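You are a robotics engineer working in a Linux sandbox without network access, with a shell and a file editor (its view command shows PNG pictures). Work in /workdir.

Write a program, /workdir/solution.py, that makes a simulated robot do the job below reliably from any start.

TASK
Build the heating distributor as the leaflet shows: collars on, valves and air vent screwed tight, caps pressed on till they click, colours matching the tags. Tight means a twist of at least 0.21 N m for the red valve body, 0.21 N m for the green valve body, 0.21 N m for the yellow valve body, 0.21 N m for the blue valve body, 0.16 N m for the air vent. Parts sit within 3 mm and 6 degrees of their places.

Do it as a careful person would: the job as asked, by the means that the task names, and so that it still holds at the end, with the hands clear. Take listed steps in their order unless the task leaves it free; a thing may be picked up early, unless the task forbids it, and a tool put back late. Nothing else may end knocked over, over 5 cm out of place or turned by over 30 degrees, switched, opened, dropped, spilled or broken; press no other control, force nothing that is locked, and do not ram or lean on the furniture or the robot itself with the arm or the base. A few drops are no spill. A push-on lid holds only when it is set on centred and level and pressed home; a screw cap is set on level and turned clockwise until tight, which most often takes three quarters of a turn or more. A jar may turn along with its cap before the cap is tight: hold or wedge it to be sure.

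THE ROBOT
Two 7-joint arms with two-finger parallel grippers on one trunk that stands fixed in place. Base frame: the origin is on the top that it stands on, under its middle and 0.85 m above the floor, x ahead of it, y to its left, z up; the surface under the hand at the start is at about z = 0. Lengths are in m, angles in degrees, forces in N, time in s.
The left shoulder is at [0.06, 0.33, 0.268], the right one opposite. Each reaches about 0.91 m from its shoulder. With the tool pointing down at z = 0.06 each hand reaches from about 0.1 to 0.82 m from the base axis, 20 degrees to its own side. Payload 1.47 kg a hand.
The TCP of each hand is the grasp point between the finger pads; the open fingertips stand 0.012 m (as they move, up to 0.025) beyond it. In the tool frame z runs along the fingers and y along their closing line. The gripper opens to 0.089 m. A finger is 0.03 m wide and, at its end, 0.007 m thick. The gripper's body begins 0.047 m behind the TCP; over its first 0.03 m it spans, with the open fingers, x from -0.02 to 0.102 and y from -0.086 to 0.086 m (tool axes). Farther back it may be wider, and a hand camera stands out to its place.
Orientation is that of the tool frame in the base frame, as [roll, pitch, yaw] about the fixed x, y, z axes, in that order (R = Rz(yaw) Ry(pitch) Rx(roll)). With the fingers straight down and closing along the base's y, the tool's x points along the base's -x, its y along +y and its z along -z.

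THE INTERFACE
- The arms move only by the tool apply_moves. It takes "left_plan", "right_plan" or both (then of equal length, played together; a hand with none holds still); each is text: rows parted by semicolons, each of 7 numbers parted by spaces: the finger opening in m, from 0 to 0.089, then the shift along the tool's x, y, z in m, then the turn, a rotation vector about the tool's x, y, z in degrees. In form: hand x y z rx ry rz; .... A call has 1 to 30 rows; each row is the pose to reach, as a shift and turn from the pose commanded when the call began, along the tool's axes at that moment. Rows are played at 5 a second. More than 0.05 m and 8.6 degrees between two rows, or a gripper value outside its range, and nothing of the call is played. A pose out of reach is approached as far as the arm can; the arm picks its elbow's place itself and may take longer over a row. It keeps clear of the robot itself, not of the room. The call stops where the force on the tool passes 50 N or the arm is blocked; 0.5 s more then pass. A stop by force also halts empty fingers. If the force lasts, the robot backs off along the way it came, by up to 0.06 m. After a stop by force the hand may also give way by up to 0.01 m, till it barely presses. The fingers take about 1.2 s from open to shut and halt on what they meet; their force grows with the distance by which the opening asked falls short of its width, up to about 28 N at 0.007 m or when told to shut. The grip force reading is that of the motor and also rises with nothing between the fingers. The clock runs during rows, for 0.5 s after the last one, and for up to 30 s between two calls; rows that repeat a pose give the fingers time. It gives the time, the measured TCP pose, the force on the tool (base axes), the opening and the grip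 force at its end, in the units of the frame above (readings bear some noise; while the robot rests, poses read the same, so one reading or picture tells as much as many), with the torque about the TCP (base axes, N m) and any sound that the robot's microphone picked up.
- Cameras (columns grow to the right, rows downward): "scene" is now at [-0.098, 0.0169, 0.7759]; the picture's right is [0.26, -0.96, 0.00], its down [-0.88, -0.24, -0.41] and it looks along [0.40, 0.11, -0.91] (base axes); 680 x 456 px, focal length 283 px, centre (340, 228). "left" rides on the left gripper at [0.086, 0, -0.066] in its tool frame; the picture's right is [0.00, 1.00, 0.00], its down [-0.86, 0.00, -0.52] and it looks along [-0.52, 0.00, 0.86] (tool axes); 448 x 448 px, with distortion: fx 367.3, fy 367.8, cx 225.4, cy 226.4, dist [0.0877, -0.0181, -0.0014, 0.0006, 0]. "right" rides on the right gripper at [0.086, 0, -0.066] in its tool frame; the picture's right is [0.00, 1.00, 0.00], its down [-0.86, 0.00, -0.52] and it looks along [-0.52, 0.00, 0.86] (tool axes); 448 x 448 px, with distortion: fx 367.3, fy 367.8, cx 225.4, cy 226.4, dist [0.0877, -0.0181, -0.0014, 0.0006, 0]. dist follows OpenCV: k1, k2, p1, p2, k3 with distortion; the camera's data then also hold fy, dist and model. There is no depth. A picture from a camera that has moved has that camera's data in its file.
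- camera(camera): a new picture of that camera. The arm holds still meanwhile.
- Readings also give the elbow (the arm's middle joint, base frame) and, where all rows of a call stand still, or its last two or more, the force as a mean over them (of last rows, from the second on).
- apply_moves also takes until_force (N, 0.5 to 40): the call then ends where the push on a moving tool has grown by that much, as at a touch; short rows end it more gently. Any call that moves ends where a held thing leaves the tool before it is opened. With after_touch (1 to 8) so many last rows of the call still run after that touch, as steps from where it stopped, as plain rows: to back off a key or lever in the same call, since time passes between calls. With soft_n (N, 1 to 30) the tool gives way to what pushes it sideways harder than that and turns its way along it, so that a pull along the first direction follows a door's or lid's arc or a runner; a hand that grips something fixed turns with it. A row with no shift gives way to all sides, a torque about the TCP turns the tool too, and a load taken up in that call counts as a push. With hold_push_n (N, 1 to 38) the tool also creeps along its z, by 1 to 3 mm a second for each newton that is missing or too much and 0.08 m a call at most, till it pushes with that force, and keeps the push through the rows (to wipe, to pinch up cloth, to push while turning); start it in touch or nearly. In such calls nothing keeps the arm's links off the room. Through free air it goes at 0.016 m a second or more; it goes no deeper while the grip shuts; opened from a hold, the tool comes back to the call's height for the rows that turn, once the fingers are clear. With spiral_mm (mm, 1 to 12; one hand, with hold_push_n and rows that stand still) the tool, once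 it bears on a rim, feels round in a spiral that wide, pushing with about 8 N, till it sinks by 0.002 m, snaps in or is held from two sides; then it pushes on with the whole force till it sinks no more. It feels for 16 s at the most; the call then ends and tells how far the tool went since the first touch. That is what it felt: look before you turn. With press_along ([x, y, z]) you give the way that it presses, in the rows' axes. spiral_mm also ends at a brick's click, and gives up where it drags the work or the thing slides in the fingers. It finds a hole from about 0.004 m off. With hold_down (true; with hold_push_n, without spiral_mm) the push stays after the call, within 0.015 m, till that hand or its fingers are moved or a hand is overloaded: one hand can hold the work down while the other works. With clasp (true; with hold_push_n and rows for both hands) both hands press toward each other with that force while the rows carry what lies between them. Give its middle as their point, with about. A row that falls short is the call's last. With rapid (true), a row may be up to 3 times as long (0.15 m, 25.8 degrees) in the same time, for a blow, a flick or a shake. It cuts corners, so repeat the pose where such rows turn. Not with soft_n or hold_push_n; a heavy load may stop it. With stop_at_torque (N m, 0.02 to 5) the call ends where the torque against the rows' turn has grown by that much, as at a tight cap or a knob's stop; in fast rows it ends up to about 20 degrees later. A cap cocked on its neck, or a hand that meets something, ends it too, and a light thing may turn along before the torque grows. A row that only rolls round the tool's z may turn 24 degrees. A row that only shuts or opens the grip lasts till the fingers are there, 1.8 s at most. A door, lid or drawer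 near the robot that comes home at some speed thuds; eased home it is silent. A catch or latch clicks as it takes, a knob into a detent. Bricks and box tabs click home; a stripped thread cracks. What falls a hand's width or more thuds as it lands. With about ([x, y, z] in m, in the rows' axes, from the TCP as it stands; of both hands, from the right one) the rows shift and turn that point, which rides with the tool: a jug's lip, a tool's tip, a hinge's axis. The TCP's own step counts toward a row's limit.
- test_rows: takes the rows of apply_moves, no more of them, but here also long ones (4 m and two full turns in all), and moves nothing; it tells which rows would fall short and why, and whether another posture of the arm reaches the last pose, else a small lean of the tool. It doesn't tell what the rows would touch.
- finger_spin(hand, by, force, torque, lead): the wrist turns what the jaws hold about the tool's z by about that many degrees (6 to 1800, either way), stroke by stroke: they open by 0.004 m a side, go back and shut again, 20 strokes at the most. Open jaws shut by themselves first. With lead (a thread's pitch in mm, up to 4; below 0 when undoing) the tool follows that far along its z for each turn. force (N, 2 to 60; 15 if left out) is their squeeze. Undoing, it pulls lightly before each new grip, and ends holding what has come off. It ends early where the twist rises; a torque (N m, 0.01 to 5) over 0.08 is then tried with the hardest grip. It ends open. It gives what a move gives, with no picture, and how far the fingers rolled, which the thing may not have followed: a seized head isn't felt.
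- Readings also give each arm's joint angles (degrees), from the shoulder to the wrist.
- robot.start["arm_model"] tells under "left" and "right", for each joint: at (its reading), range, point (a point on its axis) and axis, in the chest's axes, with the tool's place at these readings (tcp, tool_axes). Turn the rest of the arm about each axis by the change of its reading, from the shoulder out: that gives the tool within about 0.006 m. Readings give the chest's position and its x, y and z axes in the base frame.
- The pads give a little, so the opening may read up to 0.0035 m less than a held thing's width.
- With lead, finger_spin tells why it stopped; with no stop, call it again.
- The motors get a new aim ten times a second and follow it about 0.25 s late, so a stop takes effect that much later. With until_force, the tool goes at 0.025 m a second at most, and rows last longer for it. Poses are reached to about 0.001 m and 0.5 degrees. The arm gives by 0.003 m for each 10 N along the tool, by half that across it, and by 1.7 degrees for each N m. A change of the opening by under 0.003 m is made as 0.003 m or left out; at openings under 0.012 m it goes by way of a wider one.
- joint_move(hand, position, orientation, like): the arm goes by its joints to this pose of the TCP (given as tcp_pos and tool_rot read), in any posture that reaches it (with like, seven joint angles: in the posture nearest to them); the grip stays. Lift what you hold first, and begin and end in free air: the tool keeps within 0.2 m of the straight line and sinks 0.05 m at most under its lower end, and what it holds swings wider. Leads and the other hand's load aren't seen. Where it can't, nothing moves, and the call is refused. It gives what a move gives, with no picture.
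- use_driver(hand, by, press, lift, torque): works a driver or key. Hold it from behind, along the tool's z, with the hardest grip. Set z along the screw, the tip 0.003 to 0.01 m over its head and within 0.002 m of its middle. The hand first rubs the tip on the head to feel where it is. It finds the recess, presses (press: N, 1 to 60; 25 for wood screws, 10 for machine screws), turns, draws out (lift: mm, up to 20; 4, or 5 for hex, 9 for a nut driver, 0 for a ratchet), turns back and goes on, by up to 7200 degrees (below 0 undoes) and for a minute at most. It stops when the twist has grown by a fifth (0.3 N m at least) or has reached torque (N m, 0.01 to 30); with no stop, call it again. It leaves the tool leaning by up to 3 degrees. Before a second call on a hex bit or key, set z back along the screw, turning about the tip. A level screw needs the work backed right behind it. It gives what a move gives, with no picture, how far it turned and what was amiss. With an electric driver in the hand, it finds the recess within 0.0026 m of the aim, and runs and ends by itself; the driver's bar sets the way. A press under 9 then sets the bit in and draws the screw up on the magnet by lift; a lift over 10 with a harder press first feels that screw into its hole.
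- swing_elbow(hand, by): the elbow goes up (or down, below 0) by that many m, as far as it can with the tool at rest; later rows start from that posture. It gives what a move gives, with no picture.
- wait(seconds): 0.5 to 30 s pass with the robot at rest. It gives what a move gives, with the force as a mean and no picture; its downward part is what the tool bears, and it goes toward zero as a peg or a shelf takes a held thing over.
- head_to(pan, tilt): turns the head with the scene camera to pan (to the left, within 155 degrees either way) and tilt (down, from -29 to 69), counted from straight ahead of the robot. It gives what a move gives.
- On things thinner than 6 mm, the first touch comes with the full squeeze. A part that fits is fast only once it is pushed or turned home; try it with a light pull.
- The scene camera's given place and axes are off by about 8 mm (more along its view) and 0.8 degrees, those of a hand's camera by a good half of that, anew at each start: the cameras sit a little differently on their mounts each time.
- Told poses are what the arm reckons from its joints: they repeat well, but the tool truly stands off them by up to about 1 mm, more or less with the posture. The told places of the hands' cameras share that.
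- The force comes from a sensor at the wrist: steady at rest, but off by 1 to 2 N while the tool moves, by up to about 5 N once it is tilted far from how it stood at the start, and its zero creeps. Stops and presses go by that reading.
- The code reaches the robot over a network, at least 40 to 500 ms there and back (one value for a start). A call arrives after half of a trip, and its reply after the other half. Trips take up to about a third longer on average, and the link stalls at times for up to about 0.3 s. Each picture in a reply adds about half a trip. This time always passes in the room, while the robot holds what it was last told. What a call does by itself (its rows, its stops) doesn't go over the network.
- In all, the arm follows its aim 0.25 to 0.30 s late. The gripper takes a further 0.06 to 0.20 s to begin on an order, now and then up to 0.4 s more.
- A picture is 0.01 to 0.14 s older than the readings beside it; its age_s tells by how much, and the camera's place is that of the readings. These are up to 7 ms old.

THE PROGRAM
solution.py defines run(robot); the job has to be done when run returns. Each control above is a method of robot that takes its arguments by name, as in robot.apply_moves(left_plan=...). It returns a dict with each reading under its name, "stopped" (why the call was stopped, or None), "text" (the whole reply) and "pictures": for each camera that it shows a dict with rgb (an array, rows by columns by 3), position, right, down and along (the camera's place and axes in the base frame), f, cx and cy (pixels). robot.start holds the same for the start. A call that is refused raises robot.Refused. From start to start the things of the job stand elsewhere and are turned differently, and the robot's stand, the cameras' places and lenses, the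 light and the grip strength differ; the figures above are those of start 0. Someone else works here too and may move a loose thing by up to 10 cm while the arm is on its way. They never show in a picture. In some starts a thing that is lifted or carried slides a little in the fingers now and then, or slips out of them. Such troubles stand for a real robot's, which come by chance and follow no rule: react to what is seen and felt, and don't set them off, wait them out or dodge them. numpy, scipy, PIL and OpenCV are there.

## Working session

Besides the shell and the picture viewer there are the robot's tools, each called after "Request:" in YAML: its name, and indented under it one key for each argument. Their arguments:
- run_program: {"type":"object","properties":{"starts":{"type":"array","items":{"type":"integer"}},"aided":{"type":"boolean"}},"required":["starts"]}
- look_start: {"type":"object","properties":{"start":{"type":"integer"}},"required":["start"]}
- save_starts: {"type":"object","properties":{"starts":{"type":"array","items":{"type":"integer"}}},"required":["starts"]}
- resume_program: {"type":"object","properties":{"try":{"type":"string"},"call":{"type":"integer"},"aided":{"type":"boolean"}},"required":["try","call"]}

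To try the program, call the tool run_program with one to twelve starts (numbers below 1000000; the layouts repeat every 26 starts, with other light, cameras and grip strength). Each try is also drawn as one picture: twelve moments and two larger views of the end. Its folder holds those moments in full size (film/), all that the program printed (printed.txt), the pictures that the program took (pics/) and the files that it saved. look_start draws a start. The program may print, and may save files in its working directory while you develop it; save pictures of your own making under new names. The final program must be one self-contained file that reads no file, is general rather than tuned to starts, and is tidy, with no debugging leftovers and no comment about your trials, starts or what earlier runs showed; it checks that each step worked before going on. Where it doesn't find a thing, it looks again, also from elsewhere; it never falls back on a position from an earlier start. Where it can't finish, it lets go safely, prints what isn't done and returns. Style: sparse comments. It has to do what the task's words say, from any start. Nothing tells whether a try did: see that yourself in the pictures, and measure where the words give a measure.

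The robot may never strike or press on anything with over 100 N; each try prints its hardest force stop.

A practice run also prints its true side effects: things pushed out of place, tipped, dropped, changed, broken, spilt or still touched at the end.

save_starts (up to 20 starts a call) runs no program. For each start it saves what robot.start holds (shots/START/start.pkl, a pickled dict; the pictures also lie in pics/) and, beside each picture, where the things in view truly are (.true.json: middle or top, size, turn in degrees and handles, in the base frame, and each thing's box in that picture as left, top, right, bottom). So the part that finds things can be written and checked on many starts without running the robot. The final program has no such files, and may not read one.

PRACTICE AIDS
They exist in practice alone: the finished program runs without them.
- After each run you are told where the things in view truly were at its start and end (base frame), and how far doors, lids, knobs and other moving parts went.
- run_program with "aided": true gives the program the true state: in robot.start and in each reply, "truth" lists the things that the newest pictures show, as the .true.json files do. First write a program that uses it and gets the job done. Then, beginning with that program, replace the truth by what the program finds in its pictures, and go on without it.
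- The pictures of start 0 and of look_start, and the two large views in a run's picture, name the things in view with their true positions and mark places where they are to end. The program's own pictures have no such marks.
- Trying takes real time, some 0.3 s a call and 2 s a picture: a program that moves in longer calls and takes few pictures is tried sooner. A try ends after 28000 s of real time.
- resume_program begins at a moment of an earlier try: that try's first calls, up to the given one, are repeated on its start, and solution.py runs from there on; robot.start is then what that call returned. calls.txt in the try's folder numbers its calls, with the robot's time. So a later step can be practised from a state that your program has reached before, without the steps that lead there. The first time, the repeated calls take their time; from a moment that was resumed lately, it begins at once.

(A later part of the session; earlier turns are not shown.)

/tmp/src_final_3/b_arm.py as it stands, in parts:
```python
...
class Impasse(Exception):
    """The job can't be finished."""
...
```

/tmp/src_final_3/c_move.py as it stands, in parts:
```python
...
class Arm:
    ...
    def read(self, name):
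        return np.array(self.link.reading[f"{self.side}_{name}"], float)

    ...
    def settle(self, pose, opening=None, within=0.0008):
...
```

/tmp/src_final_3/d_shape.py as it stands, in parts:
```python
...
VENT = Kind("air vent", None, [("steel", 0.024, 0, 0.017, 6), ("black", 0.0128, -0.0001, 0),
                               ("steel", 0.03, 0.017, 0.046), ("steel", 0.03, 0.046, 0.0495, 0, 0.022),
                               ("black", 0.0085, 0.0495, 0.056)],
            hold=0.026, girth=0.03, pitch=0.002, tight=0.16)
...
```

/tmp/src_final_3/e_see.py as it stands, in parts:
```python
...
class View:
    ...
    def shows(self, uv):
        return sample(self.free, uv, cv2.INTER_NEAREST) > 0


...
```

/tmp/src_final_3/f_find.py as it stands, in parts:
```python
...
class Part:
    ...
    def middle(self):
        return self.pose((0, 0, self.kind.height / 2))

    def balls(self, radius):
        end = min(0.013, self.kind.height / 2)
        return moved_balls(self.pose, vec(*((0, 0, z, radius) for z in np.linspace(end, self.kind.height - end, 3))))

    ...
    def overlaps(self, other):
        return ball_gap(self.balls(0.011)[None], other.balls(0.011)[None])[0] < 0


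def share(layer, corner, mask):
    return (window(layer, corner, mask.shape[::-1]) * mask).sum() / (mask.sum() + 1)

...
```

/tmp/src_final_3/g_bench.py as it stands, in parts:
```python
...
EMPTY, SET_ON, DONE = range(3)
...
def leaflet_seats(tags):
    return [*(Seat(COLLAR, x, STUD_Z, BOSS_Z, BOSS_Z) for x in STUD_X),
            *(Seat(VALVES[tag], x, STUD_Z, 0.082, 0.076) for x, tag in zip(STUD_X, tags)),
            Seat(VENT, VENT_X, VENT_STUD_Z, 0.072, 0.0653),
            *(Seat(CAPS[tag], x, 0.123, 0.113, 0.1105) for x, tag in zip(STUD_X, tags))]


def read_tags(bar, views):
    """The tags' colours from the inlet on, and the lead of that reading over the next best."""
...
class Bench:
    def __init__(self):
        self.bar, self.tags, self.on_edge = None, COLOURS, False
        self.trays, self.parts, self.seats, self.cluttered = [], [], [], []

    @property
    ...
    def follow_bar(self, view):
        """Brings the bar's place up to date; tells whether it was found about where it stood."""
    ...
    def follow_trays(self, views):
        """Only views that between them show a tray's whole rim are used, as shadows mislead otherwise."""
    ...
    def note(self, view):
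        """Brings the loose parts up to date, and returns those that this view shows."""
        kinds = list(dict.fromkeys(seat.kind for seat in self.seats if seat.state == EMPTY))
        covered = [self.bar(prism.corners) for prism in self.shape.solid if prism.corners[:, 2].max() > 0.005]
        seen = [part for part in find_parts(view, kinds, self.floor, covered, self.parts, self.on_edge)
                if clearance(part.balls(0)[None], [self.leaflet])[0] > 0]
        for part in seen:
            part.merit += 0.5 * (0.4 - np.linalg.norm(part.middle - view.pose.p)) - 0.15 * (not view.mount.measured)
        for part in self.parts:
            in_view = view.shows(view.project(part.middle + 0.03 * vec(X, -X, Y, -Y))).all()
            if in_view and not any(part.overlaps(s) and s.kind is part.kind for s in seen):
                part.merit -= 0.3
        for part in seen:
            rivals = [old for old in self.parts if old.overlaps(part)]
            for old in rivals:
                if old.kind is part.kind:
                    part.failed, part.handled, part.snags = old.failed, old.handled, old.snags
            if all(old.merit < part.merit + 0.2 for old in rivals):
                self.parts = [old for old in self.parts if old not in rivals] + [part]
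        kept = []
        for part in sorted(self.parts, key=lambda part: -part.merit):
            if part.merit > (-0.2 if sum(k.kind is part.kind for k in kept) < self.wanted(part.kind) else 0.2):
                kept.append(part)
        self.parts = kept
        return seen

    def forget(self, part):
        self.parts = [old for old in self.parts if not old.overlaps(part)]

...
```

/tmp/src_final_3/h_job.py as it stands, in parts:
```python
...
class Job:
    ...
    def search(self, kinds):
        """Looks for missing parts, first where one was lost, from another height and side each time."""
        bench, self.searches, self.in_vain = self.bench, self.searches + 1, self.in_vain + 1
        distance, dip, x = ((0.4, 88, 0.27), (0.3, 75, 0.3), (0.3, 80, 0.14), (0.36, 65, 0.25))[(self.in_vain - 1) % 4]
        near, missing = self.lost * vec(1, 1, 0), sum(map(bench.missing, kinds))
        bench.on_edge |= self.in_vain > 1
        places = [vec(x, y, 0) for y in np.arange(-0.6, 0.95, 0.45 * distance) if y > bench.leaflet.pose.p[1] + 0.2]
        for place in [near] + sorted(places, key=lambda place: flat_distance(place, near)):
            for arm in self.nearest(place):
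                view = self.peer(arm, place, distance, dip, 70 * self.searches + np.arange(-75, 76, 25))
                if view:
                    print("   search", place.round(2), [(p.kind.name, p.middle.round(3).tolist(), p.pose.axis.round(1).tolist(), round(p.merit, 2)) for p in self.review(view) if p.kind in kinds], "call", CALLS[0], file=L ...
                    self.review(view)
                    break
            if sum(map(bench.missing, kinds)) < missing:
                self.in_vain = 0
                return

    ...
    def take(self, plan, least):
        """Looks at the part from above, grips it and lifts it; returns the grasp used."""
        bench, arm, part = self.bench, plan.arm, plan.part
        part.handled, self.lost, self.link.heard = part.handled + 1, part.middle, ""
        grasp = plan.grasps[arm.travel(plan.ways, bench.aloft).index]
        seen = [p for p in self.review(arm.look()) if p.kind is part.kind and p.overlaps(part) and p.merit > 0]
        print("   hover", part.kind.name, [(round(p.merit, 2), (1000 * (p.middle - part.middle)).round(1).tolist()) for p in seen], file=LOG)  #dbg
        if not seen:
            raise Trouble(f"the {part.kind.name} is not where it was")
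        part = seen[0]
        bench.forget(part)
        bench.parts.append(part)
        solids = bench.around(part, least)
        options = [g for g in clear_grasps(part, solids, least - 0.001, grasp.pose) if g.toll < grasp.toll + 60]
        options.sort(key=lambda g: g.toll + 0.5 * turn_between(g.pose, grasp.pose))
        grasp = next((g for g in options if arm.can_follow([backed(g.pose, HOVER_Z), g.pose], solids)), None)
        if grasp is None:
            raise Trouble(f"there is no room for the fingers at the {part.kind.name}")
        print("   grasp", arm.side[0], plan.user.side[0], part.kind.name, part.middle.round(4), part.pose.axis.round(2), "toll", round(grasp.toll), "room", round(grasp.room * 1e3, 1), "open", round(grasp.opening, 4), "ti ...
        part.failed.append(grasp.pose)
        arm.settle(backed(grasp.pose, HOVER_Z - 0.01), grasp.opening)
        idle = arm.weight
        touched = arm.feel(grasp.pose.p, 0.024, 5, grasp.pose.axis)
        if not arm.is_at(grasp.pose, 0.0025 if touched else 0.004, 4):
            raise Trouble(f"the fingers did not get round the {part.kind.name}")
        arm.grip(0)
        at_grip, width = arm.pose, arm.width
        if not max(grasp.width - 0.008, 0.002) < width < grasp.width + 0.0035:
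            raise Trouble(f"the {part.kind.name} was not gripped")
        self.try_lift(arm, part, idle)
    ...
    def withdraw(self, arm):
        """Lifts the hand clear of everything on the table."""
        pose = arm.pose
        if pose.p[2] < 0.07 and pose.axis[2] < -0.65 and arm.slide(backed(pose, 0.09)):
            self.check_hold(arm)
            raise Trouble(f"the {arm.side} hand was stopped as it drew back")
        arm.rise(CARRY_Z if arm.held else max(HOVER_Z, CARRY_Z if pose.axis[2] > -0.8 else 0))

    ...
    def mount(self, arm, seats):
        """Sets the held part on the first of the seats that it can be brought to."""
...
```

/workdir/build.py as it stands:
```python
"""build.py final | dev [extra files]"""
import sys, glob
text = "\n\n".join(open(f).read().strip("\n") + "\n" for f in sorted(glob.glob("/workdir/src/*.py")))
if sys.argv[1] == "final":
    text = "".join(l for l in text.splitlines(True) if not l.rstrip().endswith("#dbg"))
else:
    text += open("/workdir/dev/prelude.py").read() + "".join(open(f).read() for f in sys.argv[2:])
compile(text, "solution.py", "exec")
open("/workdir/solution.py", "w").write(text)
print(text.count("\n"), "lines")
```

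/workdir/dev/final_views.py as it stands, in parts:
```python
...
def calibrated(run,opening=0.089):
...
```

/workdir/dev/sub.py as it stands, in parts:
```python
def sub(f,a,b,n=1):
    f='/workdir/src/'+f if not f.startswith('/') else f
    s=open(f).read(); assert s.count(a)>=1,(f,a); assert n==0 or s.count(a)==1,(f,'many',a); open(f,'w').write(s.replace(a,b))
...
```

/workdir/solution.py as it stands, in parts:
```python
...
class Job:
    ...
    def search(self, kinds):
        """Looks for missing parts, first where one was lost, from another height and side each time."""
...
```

View /tmp/m.png

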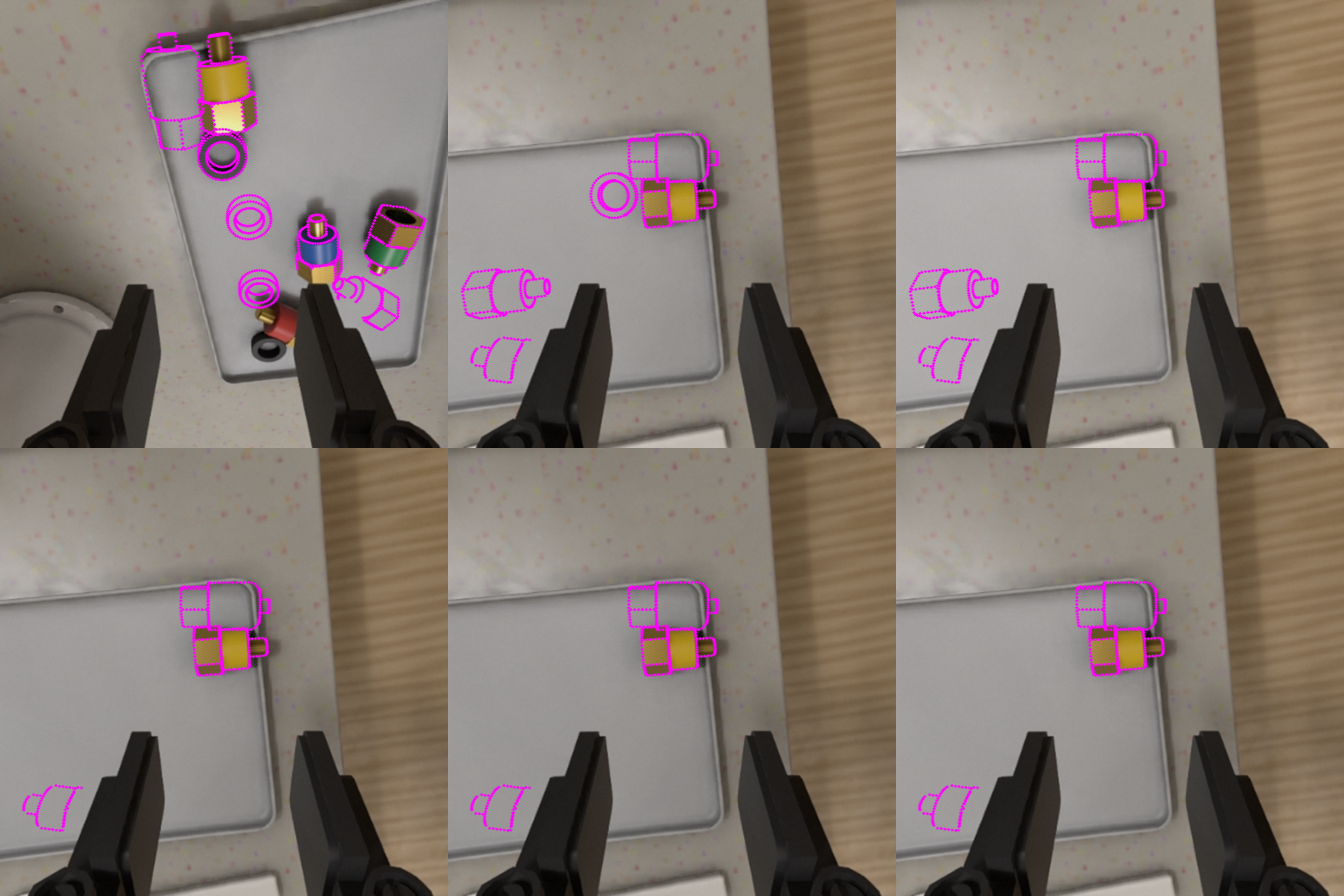

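```bash
cd /workdir && export OMP_NUM_THREADS=1 OPENBLAS_NUM_THREADS=1 && cat runs/0[2-4]*/log.txt 2>/dev/null | grep "hover" | python3 -c "
import sys,re,collections
d=collections.defaultdict(list)
for l in sys.stdin:
    m=re.match(r'\s*hover (.*?) \[\((?:np.float64\()?([-\d.]+)',l)
    if m: d[m[1].split()[-1]].append(float(m[2]))
import numpy as np
for k,v in d.items(): print(k,len(v),np.percentile(v,[0,2,10,50,90]).round(2))
"; python3 - <<'E'
exec(open('/workdir/dev/sub.py').read())
sub('f_find.py','''other.balls(0.011)[None])[0] < 0
''','''other.balls(0.011)[None])[0] < 0

    def matches(self, other):
        return self.kind is other.kind and self.overlaps(other)
''')
sub('g_bench.py','''        self.trays, self.parts, self.seats, self.cluttered = [], [], [], []
''','''        self.trays, self.parts, self.seats, self.cluttered, self.doubted = [], [], [], [], []
''')
sub('g_bench.py','''        """Brings the loose parts up to date, and returns those that this view shows."""
''','''        """Brings the loose parts up to date, and returns those that this view shows.

        What looks like a part counts for less each time it was reached for in vain."""
''')
sub('g_bench.py','''- 0.15 * (not view.mount.measured)
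''','''- 0.15 * (not view.mount.measured)
            part.merit -= 0.08 * sum(map(part.matches, self.doubted))
''')
sub('g_bench.py','''            if in_view and not any(part.overlaps(s) and s.kind is part.kind for s in seen):
''','''            if in_view and not any(map(part.matches, seen)):
''')
sub('g_bench.py','''            for old in rivals:
                if old.kind is part.kind:
                    part.failed, part.handled, part.snags = old.failed, old.handled, old.snags
''','''            for old in filter(part.matches, self.doubted + rivals):
                part.failed, part.handled, part.snags = old.failed, old.handled, old.snags
''')
sub('h_job.py','''if p.kind is part.kind and p.overlaps(part) and p.merit > 0]''','''if p.matches(part) and p.merit > 0]''')
sub('h_job.py','''        if not seen:
            raise Trouble''','''        if not seen:
            part.failed.append(grasp.pose)
            bench.doubted.append(part)
            bench.parts = [other for other in bench.parts if not other.matches(part)]
            raise Trouble''')
sub('h_job.py','''        part.failed.append(grasp.pose)
        arm.settle(''','''        part.failed.append(grasp.pose)
        bench.doubted.append(part)
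        arm.settle(''')
sub('h_job.py','''        bench.forget(part)
        self.withdraw(arm)
''','''        bench.forget(part)
        bench.doubted.clear()
        self.withdraw(arm)
''')
sub('h_job.py','''        bench.on_edge |= self.in_vain > 1
''','''        bench.on_edge |= self.in_vain > 1
        if self.in_vain > 2:
            bench.doubted.clear()
''')
E
python3 build.py dev; cat dev/prelude.py | head -60
```

```text
collar 191 [0.21 0.38 0.51 0.63 0.73]
valve 274 [0.02 0.31 0.41 0.61 0.78]
vent 112 [0.02 0.15 0.27 0.49 0.67]
cap 141 [0.05 0.15 0.21 0.37 0.5 ]
2147 lines

# ---- development logging
import pickle, time, sys, traceback
np.set_printoptions(legacy='1.25', suppress=True)
LOG = open('log.txt', 'w', buffering=1); RAW = open('raw.txt', 'w', buffering=1); CALLS = [0]; META = open('meta.pkl', 'wb'); JOB = [None]
STOP_AT_TROUBLE = lambda t: False
_call = Link.call
def _logged(self, name, **a):
    CALLS[0] += 1
    side = a.get('hand') or a.get('camera') or ('left' if 'left_plan' in a else 'right')
    show = {k: (np.round(v, 3).tolist() if isinstance(v, list) else (f"{v.count(';') + 1} rows, last {v.split(';')[-1]}" if k.endswith('plan') else v)) for k, v in a.items() if k != 'like'}
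    try:
        r = _call(self, name, **a)
    except Trouble as e:
        print(CALLS[0], name, show, 'REFUSED', e, file=RAW); raise
    g = self.reading
    extra = [l[:160] for l in r['text'].splitlines() if not l.startswith(('left_', 'right_', 'chest', 'head', 'clock', 'stops so far')) and 'joints allow' not in l] if name != 'camera' else ''
    print(CALLS[0], name, show, '->', 't', g['clock'], *(g[f'{side}_{k}'] for k in ('tcp_pos', 'tool_rot', 'contact_force', 'ft_torque', 'opening', 'joint angles')), extra, file=RAW)
    if 'leant' in r['text']: print('   LEANT', [l for l in r['text'].splitlines() if 'leant' in l], 'call', CALLS[0], file=LOG)
    heard = [l for l in r['text'].splitlines() if l.startswith('heard')]
    if heard: print('   HEARD', heard, 'call', CALLS[0], file=LOG)
    if name == 'camera' and JOB[0]:
        job = JOB[0]; arm = [x for x in job.arms if x.side == side][0]; pic = {k: v for k, v in r['pictures'][side].items() if k != 'rgb'}
        P = lambda p: None if p is None else (p.p, p.R)
        pickle.dump(dict(call=CALLS[0], cam=side, pic=pic, tool=P(arm.pose), opening=arm.width, fix=P(arm.mount.fix), measured=arm.mount.measured, truth=r.get('truth'),
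                         bar=P(job.bench.bar), trays=[P(t) for t in job.bench.trays], held=arm.held and (arm.held.kind.name, P(arm.held.pose)), who=sys._getframe(2).f_code.co_name,
                         seats=[(s.kind.name, s.x, s.z, s.state) for s in job.bench.seats], parts=[(p.kind.name, P(p.pose), p.merit) for p in job.bench.parts],
                         q={x.side: x.read('joint angles') for x in job.arms}), META); META.flush()
    return r
Link.call = _logged
_init = Job.__init__
def _init2(self, robot):
    _init(self, robot); JOB[0] = self
Job.__init__ = _init2
```

```bash
cd /workdir && export OMP_NUM_THREADS=1 OPENBLAS_NUM_THREADS=1 && cat > /tmp/e7.py <<'E'
exec(open('/workdir/dev/final_views.py').read())
run='043_start27541'
V,M,b=calibrated(run,0.045)
b.tags=read_tags(b.bar,V[:16])[0]; b.seats=leaflet_seats(b.tags); print(b.tags)
b.follow_trays([v for v in V[:16] if v.mount.measured])
for v in V:
    if v.n<=104 and v.tool.p[2]>0.16: b.note(v)
b.parts=[p for p in b.parts if p.kind is VENT or p.kind.sort=='cap' or p.kind.name=='yellow valve']
for s in b.seats[:8]:
    if s.kind.name!='yellow valve': s.state,s.z=DONE,s.home
b.follow_bar([v for v in V if v.n==399][0])
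P=lambda p:(p.p,p.R)
with open(f'/workdir/runs/{run}/meta.pkl','wb') as f:
    for call,cam in ((40,'right'),(351,'left')):
        pickle.dump(dict(call=call,cam=cam,fix=P(M[cam].fix),measured=True,truth=None,bar=P(b.bar),trays=[P(t) for t in b.trays],seats=[(s.kind.name,s.x,s.z,s.state) for s in b.seats],parts=[(p.kind.name,P(p.pose),p.merit) for p in b.parts]),f)
print([(p.kind.name,p.middle.round(3),round(p.merit,2)) for p in b.parts], b.bar.p)
E
python3 /tmp/e7.py; cat > /tmp/xstop2.py <<'E'

_adv = Job.advance
def _adv2(self, seats):
    if seats[0].kind.sort == "cap":
        raise Impasse("test ends before the caps")
    return _adv(self, seats)
Job.advance = _adv2
E
python3 dev/mkresume.py 043_start27541 351 /tmp/xstop2.py; rm runs/043_start27541/meta.pkl
```

```text
['red', 'green', 'yellow', 'blue']
[('yellow valve', array([0.25 , 0.525, 0.018]), np.float64(0.9)), ('air vent', array([ 0.291, -0.341,  0.019]), np.float64(0.64)), ('yellow cap', array([ 0.204, -0.246,  0.017]), np.float64(0.56)), ('blue cap', array([ 0.291, -0.394,  0.017]), np.float64(0.52)), ('green cap', array([ 0.269, -0.259,  0.017]), np.float64(0.48)), ('red cap', array([ 0.285, -0.184,  0.017]), np.float64(0.4)), ('air vent', array([0.222, 0.525, 0.019]), np.float64(0.23))] [0.24838324 0.01997342 0.        ]
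2169 lines
```

Request:
resume_program:
  try: "043_start27541"
  call: 351

```text
start 27541: the program ran to its end; ended at 1192 s after 178 calls; force stops 0; side effects: none; picture: runs/044_start27541/film.png
truly, at the start (base frame, m): distributor bar middle [0.248, 0.022, 0.044], turned -32.0 degrees; seal collar middle [0.241, 0.482, 0.009], turned 7.0 degrees; seal collar middle [0.251, 0.434, 0.009], turned -91.0 degrees; seal collar middle [0.25, 0.367, 0.009], turned -91.0 degrees; seal collar middle [0.249, 0.3, 0.009], turned -91.0 degrees; red valve body middle [0.327, 0.354, 0.018], turned 135.0 degrees; red valve cap middle [0.285, -0.183, 0.017], turned -116.0 degrees; green valve body middle [0.344, 0.399, 0.018], turned -106.0 degrees; green valve cap middle [0.27, -0.259, 0.017], turned -143.0 degrees; yellow valve body middle [0.25, 0.526, 0.018], turned 86.0 degrees; yellow valve cap middle [0.205, -0.245, 0.017], turned -25.0 degrees; blue valve body middle [0.297, 0.407, 0.018], turned 90.0 degrees; blue valve cap middle [0.29, -0.393, 0.017], turned 20.0 degrees; air vent middle [0.293, -0.341, 0.019], turned 108.0 degrees; canister lever middle [0.429, -0.063, 0.062], turned to 0.0 degrees (shut 0.0, open 45.0); camping stove knob middle [0.435, -0.12, 0.05], turned to 0.0 degrees (shut 0.0, open 150.0)
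truly, at the end (base frame, m): distributor bar middle [0.249, 0.021, 0.044], turned -32.0 degrees; seal collar middle [0.266, 0.009, 0.071], turned -70.0 degrees; seal collar middle [0.316, -0.02, 0.071], turned -63.0 degrees; red valve body middle [0.168, 0.071, 0.099], turned 25.0 degrees; red valve cap middle [0.285, -0.183, 0.017], turned -116.0 degrees; green valve body middle [0.217, 0.041, 0.099], turned 40.0 degrees; green valve cap middle [0.27, -0.259, 0.017], turned -143.0 degrees; yellow valve body middle [0.267, 0.01, 0.099], turned 48.0 degrees; yellow valve cap middle [0.205, -0.245, 0.017], turned -25.0 degrees; blue valve body middle [0.316, -0.02, 0.099], turned 41.0 degrees; blue valve cap middle [0.29, -0.393, 0.017], turned 20.0 degrees; air vent middle [0.36, -0.048, 0.094], turned 51.0 degrees; leaflet middle [0.263, -0.67, 0.133], turned -91.0 degrees; rice cooker cancel button middle [0.49, 0.451, 0.075], slid to -0.0 (shut 0.0, open 0.003); noodle block middle [0.52, -0.53, 0.041], turned -80.0 degrees; noodle bowl middle [0.52, -0.53, 0.038], turned -161.0 degrees
truly, parts that move: canister lever turns from 0 (shut) to 45 (open) degrees: 0 at the start, 0 to 0 on the way, 0 at the end; camping stove knob turns from 0 (shut) to 150 (open) degrees: 0 at the start, 0 to 0 on the way, 0 at the end; rice cooker cancel button slides from 0 (shut) to 3 (open) mm: -0 at the start, -0 to -0 on the way, -0 at the end; kitchen scale tare button slides from 0 (shut) to 2 (open) mm: -0 at the start, -0 to -0 on the way, -0 at the end; rice cooker cook button slides from 0 (shut) to 3 (open) mm: -0 at the start, -0 to -0 on the way, -0 at the end; lid lock handle turns from 0 (shut) to 90 (open) degrees: 0 at the start, 0 to 0 on the way, 0 at the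 end
the air vent is not where it was; trying again
test ends before the caps
Not done: red cap, green cap, yellow cap, blue cap
```

```bash
cd /workdir && grep -v -E "^   bar|stroke" runs/044_start27541/log.txt | cut -c1-210
```

```text
t 782.3 call 0 [2, 2, 2, 2, 2, 2, 0, 2, 0, 0, 0, 0, 0]
   hover air vent []
TROUBLE the air vent is not where it was call 5
t 791.9 call 5 [2, 2, 2, 2, 2, 2, 0, 2, 0, 0, 0, 0, 0]
   hover yellow valve [(0.47, [0.1, -0.1, 0.0])]
   grasp l l yellow valve [0.2503 0.5254 0.0179] [0.04 1.   0.  ] toll 23 room 3.4 open 0.0393 tilt 35 True
   lift 0.2
   put 90 left at [0.295 0.169 0.023] tool z [-0.31 -0.75 -0.58] cost 38
      down 1.3
t 842.2 call 21 [2, 2, 2, 2, 2, 2, 0, 2, 0, 0, 0, 0, 0]
   hover yellow valve [(0.76, [-4.0, -10.0, 0.0])]
   grasp l l yellow valve [0.291  0.1591 0.0235] [0. 0. 1.] toll 0 room 7.0 open 0.041 tilt 0 False
   lift 0.8
   held yellow valve [(0.88, [0.4, -0.5, 0.1, -0.3, 5.9]), (0.88, [0.3, -0.5, 0.2, -0.4, 5.9])] 
   set_on yellow valve x 0.021 aim [0. 0.] at [-0.7  0.5 81.5] touched True stud [0.2664 0.0094 0.    ]
      twists [-0.16, 0.06, 0.2, 0.47] w 0.0281
   inspect yellow valve edge 0.72 paint 0.01 dz -0.1
t 940.5 call 72 [2, 2, 2, 2, 2, 2, 2, 2, 0, 0, 0, 0, 0]
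   hover air vent [(0.53, [1.2, -1.5, -0.0])]
   grasp r r air vent [ 0.2927 -0.3427  0.019 ] [-0.64 -0.77 -0.  ] toll 110 room 7.0 open 0.044 tilt 0 False
   lift 1.3
   put 0 right at [0.295 0.119 0.015] tool z [-0.  0. -1.] cost 29
      down 0.3
t 990.6 call 90 [2, 2, 2, 2, 2, 2, 2, 2, 0, 0, 0, 0, 0]
   hover air vent [(0.5, [4.0, -1.6, 0.0])]
   grasp l l air vent [0.299  0.1175 0.015 ] [-0.36  0.93  0.  ] toll 110 room 7.0 open 0.044 tilt 0 False
   lift 1.5
   put 0 left at [0.32  0.144 0.015] tool z [-0.  0. -1.] cost 11
      down 0.5
t 1035.9 call 107 [2, 2, 2, 2, 2, 2, 2, 2, 0, 0, 0, 0, 0]
   hover air vent [(0.61, [-1.4, 0.2, 0.0])]
   grasp l l air vent [0.3186 0.1443 0.015 ] [-0.01  1.    0.  ] toll 0 room 7.0 open 0.044 tilt 35 True
   lift 1.2
   put 90 left at [0.295 0.194 0.028] tool z [-0.27 -0.77 -0.57] cost 45
      down -0.8
t 1083.3 call 121 [2, 2, 2, 2, 2, 2, 2, 2, 0, 0, 0, 0, 0]
   hover air vent [(0.67, [-0.9, -1.4, 0.0])]
   grasp l l air vent [0.2941 0.1927 0.028 ] [-0. -0.  1.] toll 0 room 7.0 open 0.044 tilt 0 False
   lift 1.0
   held air vent [(0.63, [-1.4, -0.3, 0.2, -0.6, -1.3]), (0.64, [-1.1, -0.3, 0.1, -1.7, -1.3])] 
   set_on air vent x 0.131 aim [0. 0.] at [ 0.1  0.2 71.6] touched True stud [ 0.3607 -0.0481  0.    ]
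      twists [-0.13, 0.18, 0.17, 0.19, 0.2, 0.22, 0.22, 0.25, 0.25, 0.26] w 0.0296
   inspect air vent edge 0.6 paint 0.0 dz 0.5
t 1184.0 call 175 [2, 2, 2, 2, 2, 2, 2, 2, 2, 0, 0, 0, 0]
```

```bash
cd /workdir && export OMP_NUM_THREADS=1 OPENBLAS_NUM_THREADS=1 && python3 - <<'E'
import glob,re,numpy as np
out=[]
for f in sorted(glob.glob('runs/0[2-4]*/log.txt')):
    L=open(f).read().splitlines(); last=None
    for l in L:
        if l.startswith('   put 90'): last=l
        elif l.startswith('   hover') and last:
            m=re.search(r'\[(-?[\d.]+), (-?[\d.]+), (-?[\d.]+)\]',l)
            if m and 'valve' in l: out.append((f[5:8],round(np.hypot(float(m[1]),float(m[2])),1)))
            last=None
old=[d for r,d in out if r<'042']; print(len(old),np.percentile(old,[50,75,90,97,100]).round(1),[x for x in out if x[0]>='042'])
E
sed -n 14,22p runs/044_start27541/raw.txt | cut -c1-260
python3 build.py final && cp solution.py /tmp/final_4.py && rm -rf /tmp/src_final_4 && cp -r src /tmp/src_final_4 && awk 'length>120' solution.py | wc -l; grep -n -E "LOG|dbg|CALLS|STOP_AT|open\(|pickle|truth" solution.py; diff /tmp/final_3.py solution.py; python3 - <<'E'
import random,glob
used={int(d.split('start')[1]) for d in glob.glob('/workdir/runs/*_start*')}
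r=random.SystemRandom(); s=[]
while len(s)<12:
    n=r.randrange(1000,1000000)
    if n not in used: s.append(n)
print(s,[n%26 for n in s])
E
```

```text
84 [1.  1.4 1.7 3.  3.4] [('044', np.float64(10.8))]
14 apply_moves {'left_plan': '2 rows, last 0.00000 -0.00000 0.00000 -0.01200 0.00000 0.00000 0.00000'} -> t 818.9 [0.2511, 0.5377, 0.0452] [-179.7, 35.3, 88.0] [-0.2, 0.2, -0.6] [-0.09, -0.02, 0.01] 0.0319 [-18.7, 13.2, -40.2, 139.6, 26.0, 66.0, 8.9] []
15 apply_moves {'left_plan': '3 rows, last 0.00000 0.00000 0.00000 -0.05489 0.00000 0.00000 0.00000'} -> t 820.3 [0.2519, 0.5692, 0.0895] [-179.7, 35.2, 87.9] [-0.2, 0.5, -1.5] [-0.11, -0.03, 0.0] 0.0267 [-20.0, 10.6, -42.4, 132.9, 21.2, 74.1, 11.6] []
16 apply_moves {'left_plan': '5 rows, last 0.00000 -0.06081 -0.00045 -0.08621 0.00000 0.00000 0.00000'} -> t 822.1 [0.2516, 0.5692, 0.1956] [-179.7, 35.2, 87.8] [-0.1, 0.5, -1.6] [-0.14, -0.02, 0.0] 0.0267 [-18.9, -4.0, -42.8, 126.6, 12.2, 88.5, 23.0] []
17 joint_move {'hand': 'left', 'position': [0.302, 0.185, 0.205], 'orientation': [-180.0, -54.598, -112.373]} -> t 827.9 [0.3014, 0.1845, 0.2052] [-179.9, -54.6, -112.7] [-0.3, 0.4, -1.3] [-0.1, -0.01, 0.04] 0.0267 [-22.7, -19.9, 15.3, 150.0, 48.5, 89.0, -141.
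18 apply_moves {'left_plan': '7 rows, last 0.00000 -0.12800 0.00022 0.09024 0.00000 0.00000 0.00000', 'until_force': 6} -> t 835.2 [0.3018, 0.1854, 0.0485] [-179.9, -54.5, -112.5] [-0.5, 0.5, -1.3] [-0.08, -0.02, 0.06] 0.0267 [-20.0, 9.0, 17.4, 152.8, 53.4, 61
19 apply_moves {'left_plan': '13 rows, last 0.00000 -0.02005 0.00011 0.01479 0.00000 0.00000 0.00000', 'until_force': 4} -> t 838.5 [0.302, 0.1856, 0.0299] [-179.8, -54.5, -112.6] [0.1, 0.5, -0.1] [-0.1, -0.06, 0.08] 0.0267 [-19.7, 13.4, 17.3, 151.9, 54.3, 58.
20 apply_moves {'left_plan': '1 rows, last 0.04070 0.00000 0.00000 0.00000 0.00000 0.00000 0.00000'} -> t 839.9 [0.3016, 0.1855, 0.0297] [-179.8, -54.5, -112.6] [-0.2, 0.4, -0.3] [-0.09, -0.01, 0.04] 0.04 [-19.7, 13.4, 17.3, 152.0, 54.3, 58.9, -162.1] []
21 apply_moves {'left_plan': '7 rows, last 0.04070 0.13457 -0.00034 -0.09599 0.00000 0.00000 0.00000'} -> t 842.2 [0.3009, 0.1853, 0.195] [-179.8, -54.4, -112.6] [0.0, 0.5, -0.3] [-0.08, 0.0, 0.01] 0.04 [-20.6, -18.9, 13.5, 151.0, 48.4, 86.7, -142.4] []
22 joint_move {'hand': 'left', 'position': [0.295, 0.169, 0.195], 'orientation': [-179.999, 0.0, -160.0]} -> t 844.4 [0.2952, 0.1695, 0.1949] [179.7, -0.2, -160.2] [0.0, -0.2, -0.2] [0.01, 0.01, -0.01] 0.04 [-4.7, -43.3, 34.8, 152.8, 24.9, 67.5, -148.3] []
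2092 lines
0
1056a1057,1059
>     def matches(self, other):
>         return self.kind is other.kind and self.overlaps(other)
> 
1246c1249
<         self.trays, self.parts, self.seats, self.cluttered = [], [], [], []
---
>         self.trays, self.parts, self.seats, self.cluttered, self.doubted = [], [], [], [], []
1345c1348,1350
<         """Brings the loose parts up to date, and returns those that this view shows."""
---
>         """Brings the loose parts up to date, and returns those that this view shows.
> 
>         What looks like a part counts for less each time it was reached for in vain."""
1351a1357
>             part.merit -= 0.08 * sum(map(part.matches, self.doubted))
1354c1360
<             if in_view and not any(part.overlaps(s) and s.kind is part.kind for s in seen):
---
>             if in_view and not any(map(part.matches, seen)):
1358,1360c1364,1365
<             for old in rivals:
<                 if old.kind is part.kind:
<                     part.failed, part.handled, part.snags = old.failed, old.handled, old.snags
---
>             for old in filter(part.matches, self.doubted + rivals):
>                 part.failed, part.handled, part.snags = old.failed, old.handled, old.snags
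1598a1604,1605
>         if self.in_vain > 2:
>             bench.doubted.clear()
1652c1659
<         seen = [p for p in self.review(arm.look()) if p.kind is part.kind and p.overlaps(part) and p.merit > 0]
---
>         seen = [p for p in self.review(arm.look()) if p.matches(part) and p.merit > 0]
1653a1661,1663
>             part.failed.append(grasp.pose)
>             bench.doubted.append(part)
>             bench.parts = [other for other in bench.parts if not other.matches(part)]
1664a1675
>         bench.doubted.append(part)
1677a1689
>         bench.doubted.clear()
[478108, 654278, 590957, 313920, 908270, 50833, 888587, 490731, 272334, 357203, 757725, 135090] [20, 14, 3, 22, 12, 3, 11, 7, 10, 15, 7, 20]
```

Request:
run_program:
  starts: [478108,654278,590957,313920,908270,50833,888587,490731,272334,357203,757725,135090]

```text
start 478108: the program ran to its end; ended at 1381 s after 625 calls; force stops 0; side effects: none; picture: runs/045_start478108/film.png
truly, at the start (base frame, m): distributor bar middle [0.238, -0.153, 0.044], turned -101.0 degrees; seal collar middle [0.224, 0.303, 0.009], turned 82.0 degrees; seal collar middle [0.277, 0.254, 0.009], turned 132.0 degrees; seal collar middle [0.224, 0.173, 0.009], turned 124.0 degrees; seal collar middle [0.247, 0.105, 0.009], turned -91.0 degrees; red valve body middle [0.305, 0.154, 0.018], turned 56.0 degrees; green valve body middle [0.337, 0.324, 0.018], turned 78.0 degrees; green valve cap middle [0.341, -0.377, 0.017], turned -124.0 degrees; yellow valve body middle [0.353, 0.123, 0.018], turned 57.0 degrees; yellow valve cap middle [0.268, -0.558, 0.017], turned -105.0 degrees; blue valve body middle [0.36, 0.227, 0.018], turned -3.0 degrees; blue valve cap middle [0.319, -0.451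, 0.017], turned -82.0 degrees; air vent middle [0.34, -0.526, 0.019], turned 170.0 degrees; noodle pot middle [0.58, -0.135, 0.151], turned -90.0 degrees; canister lever middle [0.429, -0.263, 0.062], turned to 0.0 degrees (shut 0.0, open 45.0); camping stove middle [0.58, -0.185, 0.054], turned -90.0 degrees
truly, at the end (base frame, m): distributor bar middle [0.238, -0.155, 0.044], turned -102.0 degrees; seal collar middle [0.222, -0.232, 0.071], turned 154.0 degrees; seal collar middle [0.233, -0.176, 0.071], turned -155.0 degrees; red valve body middle [0.257, -0.062, 0.099], turned -90.0 degrees; red valve cap middle [0.257, -0.062, 0.123], turned 131.0 degrees; green valve body middle [0.245, -0.118, 0.099], turned -108.0 degrees; green valve cap middle [0.245, -0.118, 0.123], turned -90.0 degrees; yellow valve body middle [0.233, -0.175, 0.099], turned -106.0 degrees; yellow valve cap middle [0.233, -0.175, 0.123], turned -60.0 degrees; blue valve body middle [0.222, -0.232, 0.099], turned 156.0 degrees; blue valve cap middle [0.222, -0.232, 0.123], turned -34.0 degrees; air vent middle [0.211, -0.283, 0.094], turned 125.0 degrees; small blue tray middle [0.286, -0.49, 0.006], turned -93.0 degrees; kitchen scale tare button middle [0.454, -0.54, 0.019], slid to -0.0 (shut 0.0, open 0.002); leaflet middle [0.281, -0.869, 0.133], turned -90.0 degrees; noodle block middle [0.52, -0.73, 0.041], turned -80.0 degrees
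truly, parts that move: canister lever turns from 0 (shut) to 45 (open) degrees: 0 at the start, 0 to 0 on the way, 0 at the end; camping stove knob turns from 0 (shut) to 150 (open) degrees: 0 at the start, 0 to 0 on the way, 0 at the end; lid lock handle turns from 0 (shut) to 90 (open) degrees: 0 at the start, 0 to 0 on the way, 0 at the end; rice cooker cook button slides from 0 (shut) to 3 (open) mm: -0 at the start, -0 to -0 on the way, -0 at the end; kitchen scale tare button slides from 0 (shut) to 2 (open) mm: -0 at the start, -0 to -0 on the way, -0 at the end; canister cover turns from 0 (shut) to 88 (open) degrees: -0 at the start, -0 to -0 on the way, -0 at the end; rice cooker cancel button slides from 0 (shut) to 3 (open) mm: -0 at the start, -0 to -0 on the way, -0 at the end
the red valve is not where it was; trying again
the yellow valve slipped out of the fingers; trying again
The distributor is built.

start 654278: the program ran to its end; ended at 1365 s after 603 calls; force stops 0; side effects: none; picture: runs/045_start654278/film.png
truly, at the start (base frame, m): distributor bar middle [0.217, -0.041, 0.044], turned 61.0 degrees; seal collar middle [0.262, 0.399, 0.009], turned -90.0 degrees; seal collar middle [0.258, 0.244, 0.009], turned 80.0 degrees; seal collar middle [0.204, 0.281, 0.009], turned 29.0 degrees; seal collar middle [0.252, 0.171, 0.009], turned -47.0 degrees; red valve body middle [0.343, 0.24, 0.018], turned -86.0 degrees; red valve cap middle [0.243, -0.368, 0.017], turned 33.0 degrees; green valve body middle [0.336, 0.374, 0.018], turned -129.0 degrees; green valve cap middle [0.23, -0.516, 0.017], turned -24.0 degrees; yellow valve body middle [0.212, 0.39, 0.018], turned 73.0 degrees; yellow valve cap middle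 [0.29, -0.295, 0.017], turned -111.0 degrees; blue valve body middle [0.314, 0.328, 0.028], turned -93.0 degrees; blue valve cap middle [0.32, -0.449, 0.017], turned -23.0 degrees; air vent middle [0.296, -0.391, 0.019], turned -92.0 degrees; canister lever middle [0.429, -0.163, 0.062], turned to 0.0 degrees (shut 0.0, open 45.0); camping stove knob middle [0.435, -0.22, 0.05], turned to 0.0 degrees (shut 0.0, open 150.0)
truly, at the end (base frame, m): distributor bar middle [0.217, -0.039, 0.044], turned 61.0 degrees; seal collar middle [0.255, 0.031, 0.071], turned -57.0 degrees; red valve body middle [0.171, -0.122, 0.099], turned -137.0 degrees; red valve cap middle [0.171, -0.122, 0.123], turned 35.0 degrees; green valve body middle [0.199, -0.071, 0.099], turned 88.0 degrees; green valve cap middle [0.199, -0.071, 0.123], turned -98.0 degrees; yellow valve body middle [0.227, -0.02, 0.099], turned 72.0 degrees; yellow valve cap middle [0.227, -0.02, 0.123], turned -95.0 degrees; blue valve body middle [0.255, 0.03, 0.099], turned -156.0 degrees; blue valve cap middle [0.255, 0.03, 0.123], turned 22.0 degrees; air vent middle [0.28, 0.076, 0.094], turned -127.0 degrees; leaflet middle [0.277, -0.788, 0.133], turned -92.0 degrees; noodle block middle [0.52, -0.63, 0.041], turned -80.0 degrees; noodle bowl middle [0.52, -0.63, 0.038], turned -161.0 degrees; small blue tray middle [0.296, -0.415, 0.006], turned -90.0 degrees; rice cooker cancel button middle [0.49, 0.351, 0.075], slid to -0.0 (shut 0.0, open 0.003)
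truly, parts that move: canister lever turns from 0 (shut) to 45 (open) degrees: 0 at the start, 0 to 0 on the way, 0 at the end; camping stove knob turns from 0 (shut) to 150 (open) degrees: 0 at the start, 0 to 0 on the way, 0 at the end; kitchen scale tare button slides from 0 (shut) to 2 (open) mm: -0 at the start, -0 to -0 on the way, -0 at the end; rice cooker cook button slides from 0 (shut) to 3 (open) mm: -0 at the start, -0 to -0 on the way, -0 at the end; rice cooker cancel button slides from 0 (shut) to 3 (open) mm: -0 at the start, -0 to -0 on the way, -0 at the end; lid lock handle turns from 0 (shut) to 90 (open) degrees: 0 at the start, 0 to 0 on the way, 0 at the end; rice cooker lid turns from 0 (shut) to 92 (open) degrees: -0 at the start, -0 to -0 on the way, -0 at the end
The distributor is built.

start 590957: the program ran to its end; ended at 1414 s after 631 calls; force stops 0; side effects: none; picture: runs/045_start590957/film.png
truly, at the start (base frame, m): distributor bar middle [0.262, 0.03, 0.044], turned 13.0 degrees; seal collar middle [0.255, 0.448, 0.009], turned 32.0 degrees; seal collar middle [0.234, 0.353, 0.009], turned -89.0 degrees; seal collar middle [0.277, 0.291, 0.009], turned -132.0 degrees; red valve body middle [0.301, 0.343, 0.018], turned -78.0 degrees; red valve cap middle [0.351, -0.205, 0.017], turned -63.0 degrees; green valve body middle [0.348, 0.463, 0.018], turned 30.0 degrees; green valve cap middle [0.244, -0.298, 0.017], turned -73.0 degrees; yellow valve body middle [0.335, 0.3, 0.028], turned -85.0 degrees; yellow valve cap middle [0.235, -0.243, 0.017], turned 77.0 degrees; blue valve body middle [0.273, 0.509, 0.018], turned -8.0 degrees; blue valve cap middle [0.295, -0.194, 0.017], turned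 121.0 degrees; air vent middle [0.294, -0.374, 0.019], turned 119.0 degrees; canister lever middle [0.429, -0.063, 0.062], turned to 0.0 degrees (shut 0.0, open 45.0); camping stove knob middle [0.435, -0.12, 0.05], turned to 0.0 degrees (shut 0.0, open 150.0); rice cooker cook button middle [0.49, 0.379, 0.075], slid to -0.0 (shut 0.0, open 0.003)
truly, at the end (base frame, m): distributor bar middle [0.262, 0.03, 0.044], turned 13.0 degrees; seal collar middle [0.34, 0.048, 0.071], turned -101.0 degrees; seal collar middle [0.283, 0.035, 0.071], turned -164.0 degrees; red valve body middle [0.169, 0.009, 0.099], turned -140.0 degrees; red valve cap middle [0.169, 0.009, 0.123], turned -5.0 degrees; green valve body middle [0.226, 0.022, 0.099], turned -124.0 degrees; green valve cap middle [0.226, 0.022, 0.123], turned -136.0 degrees; yellow valve body middle [0.282, 0.034, 0.099], turned -93.0 degrees; yellow valve cap middle [0.282, 0.034, 0.123], turned -16.0 degrees; blue valve body middle [0.339, 0.047, 0.099], turned 74.0 degrees; blue valve cap middle [0.339, 0.047, 0.123], turned 120.0 degrees; air vent middle [0.39, 0.059, 0.094], turned -103.0 degrees; leaflet middle [0.296, -0.682, 0.133], turned -90.0 degrees; rice cooker cancel button middle [0.49, 0.451, 0.075], slid to -0.0 (shut 0.0, open 0.003); noodle block middle [0.52, -0.53, 0.041], turned -80.0 degrees; noodle bowl middle [0.52, -0.53, 0.038], turned -161.0 degrees
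truly, parts that move: canister lever turns from 0 (shut) to 45 (open) degrees: 0 at the start, 0 to 0 on the way, 0 at the end; camping stove knob turns from 0 (shut) to 150 (open) degrees: 0 at the start, 0 to 0 on the way, 0 at the end; rice cooker cook button slides from 0 (shut) to 3 (open) mm: -0 at the start, -0 to -0 on the way, -0 at the end; rice cooker cancel button slides from 0 (shut) to 3 (open) mm: -0 at the start, -0 to -0 on the way, -0 at the end; kitchen scale tare button slides from 0 (shut) to 2 (open) mm: -0 at the start, -0 to -0 on the way, -0 at the end; rice cooker lid turns from 0 (shut) to 92 (open) degrees: -0 at the start, -0 to -0 on the way, -0 at the end
the green valve was not gripped; trying again
The distributor is built.

start 313920: the program ran to its end; ended at 1199 s after 594 calls; force stops 0; side effects: none; picture: runs/045_start313920/film.png
truly, at the start (base frame, m): distributor bar middle [0.251, 0.062, 0.044], turned -34.0 degrees; seal collar middle [0.214, 0.435, 0.009], turned -65.0 degrees; seal collar middle [0.28, 0.412, 0.009], turned -116.0 degrees; seal collar middle [0.218, 0.352, 0.009], turned 159.0 degrees; seal collar middle [0.285, 0.265, 0.009], turned -81.0 degrees; red valve body middle [0.329, 0.36, 0.028], turned -86.0 degrees; red valve cap middle [0.316, -0.263, 0.017], turned -115.0 degrees; green valve body middle [0.318, 0.476, 0.018], turned -21.0 degrees; green valve cap middle [0.314, -0.205, 0.017], turned 13.0 degrees; yellow valve body middle [0.334, 0.293, 0.028], turned -86.0 degrees; yellow valve cap middle [0.255, -0.313, 0.017], turned -180.0 degrees; blue valve body middle [0.355, 0.426, 0.018], turned 23.0 degrees; blue valve cap middle [0.308, -0.373, 0.017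], turned -127.0 degrees; air vent middle [0.226, -0.369, 0.019], turned 16.0 degrees; camping stove knob middle [0.435, -0.12, 0.05], turned to 0.0 degrees (shut 0.0, open 150.0); canister lever middle [0.429, -0.063, 0.062], turned to 0.0 degrees (shut 0.0, open 45.0)
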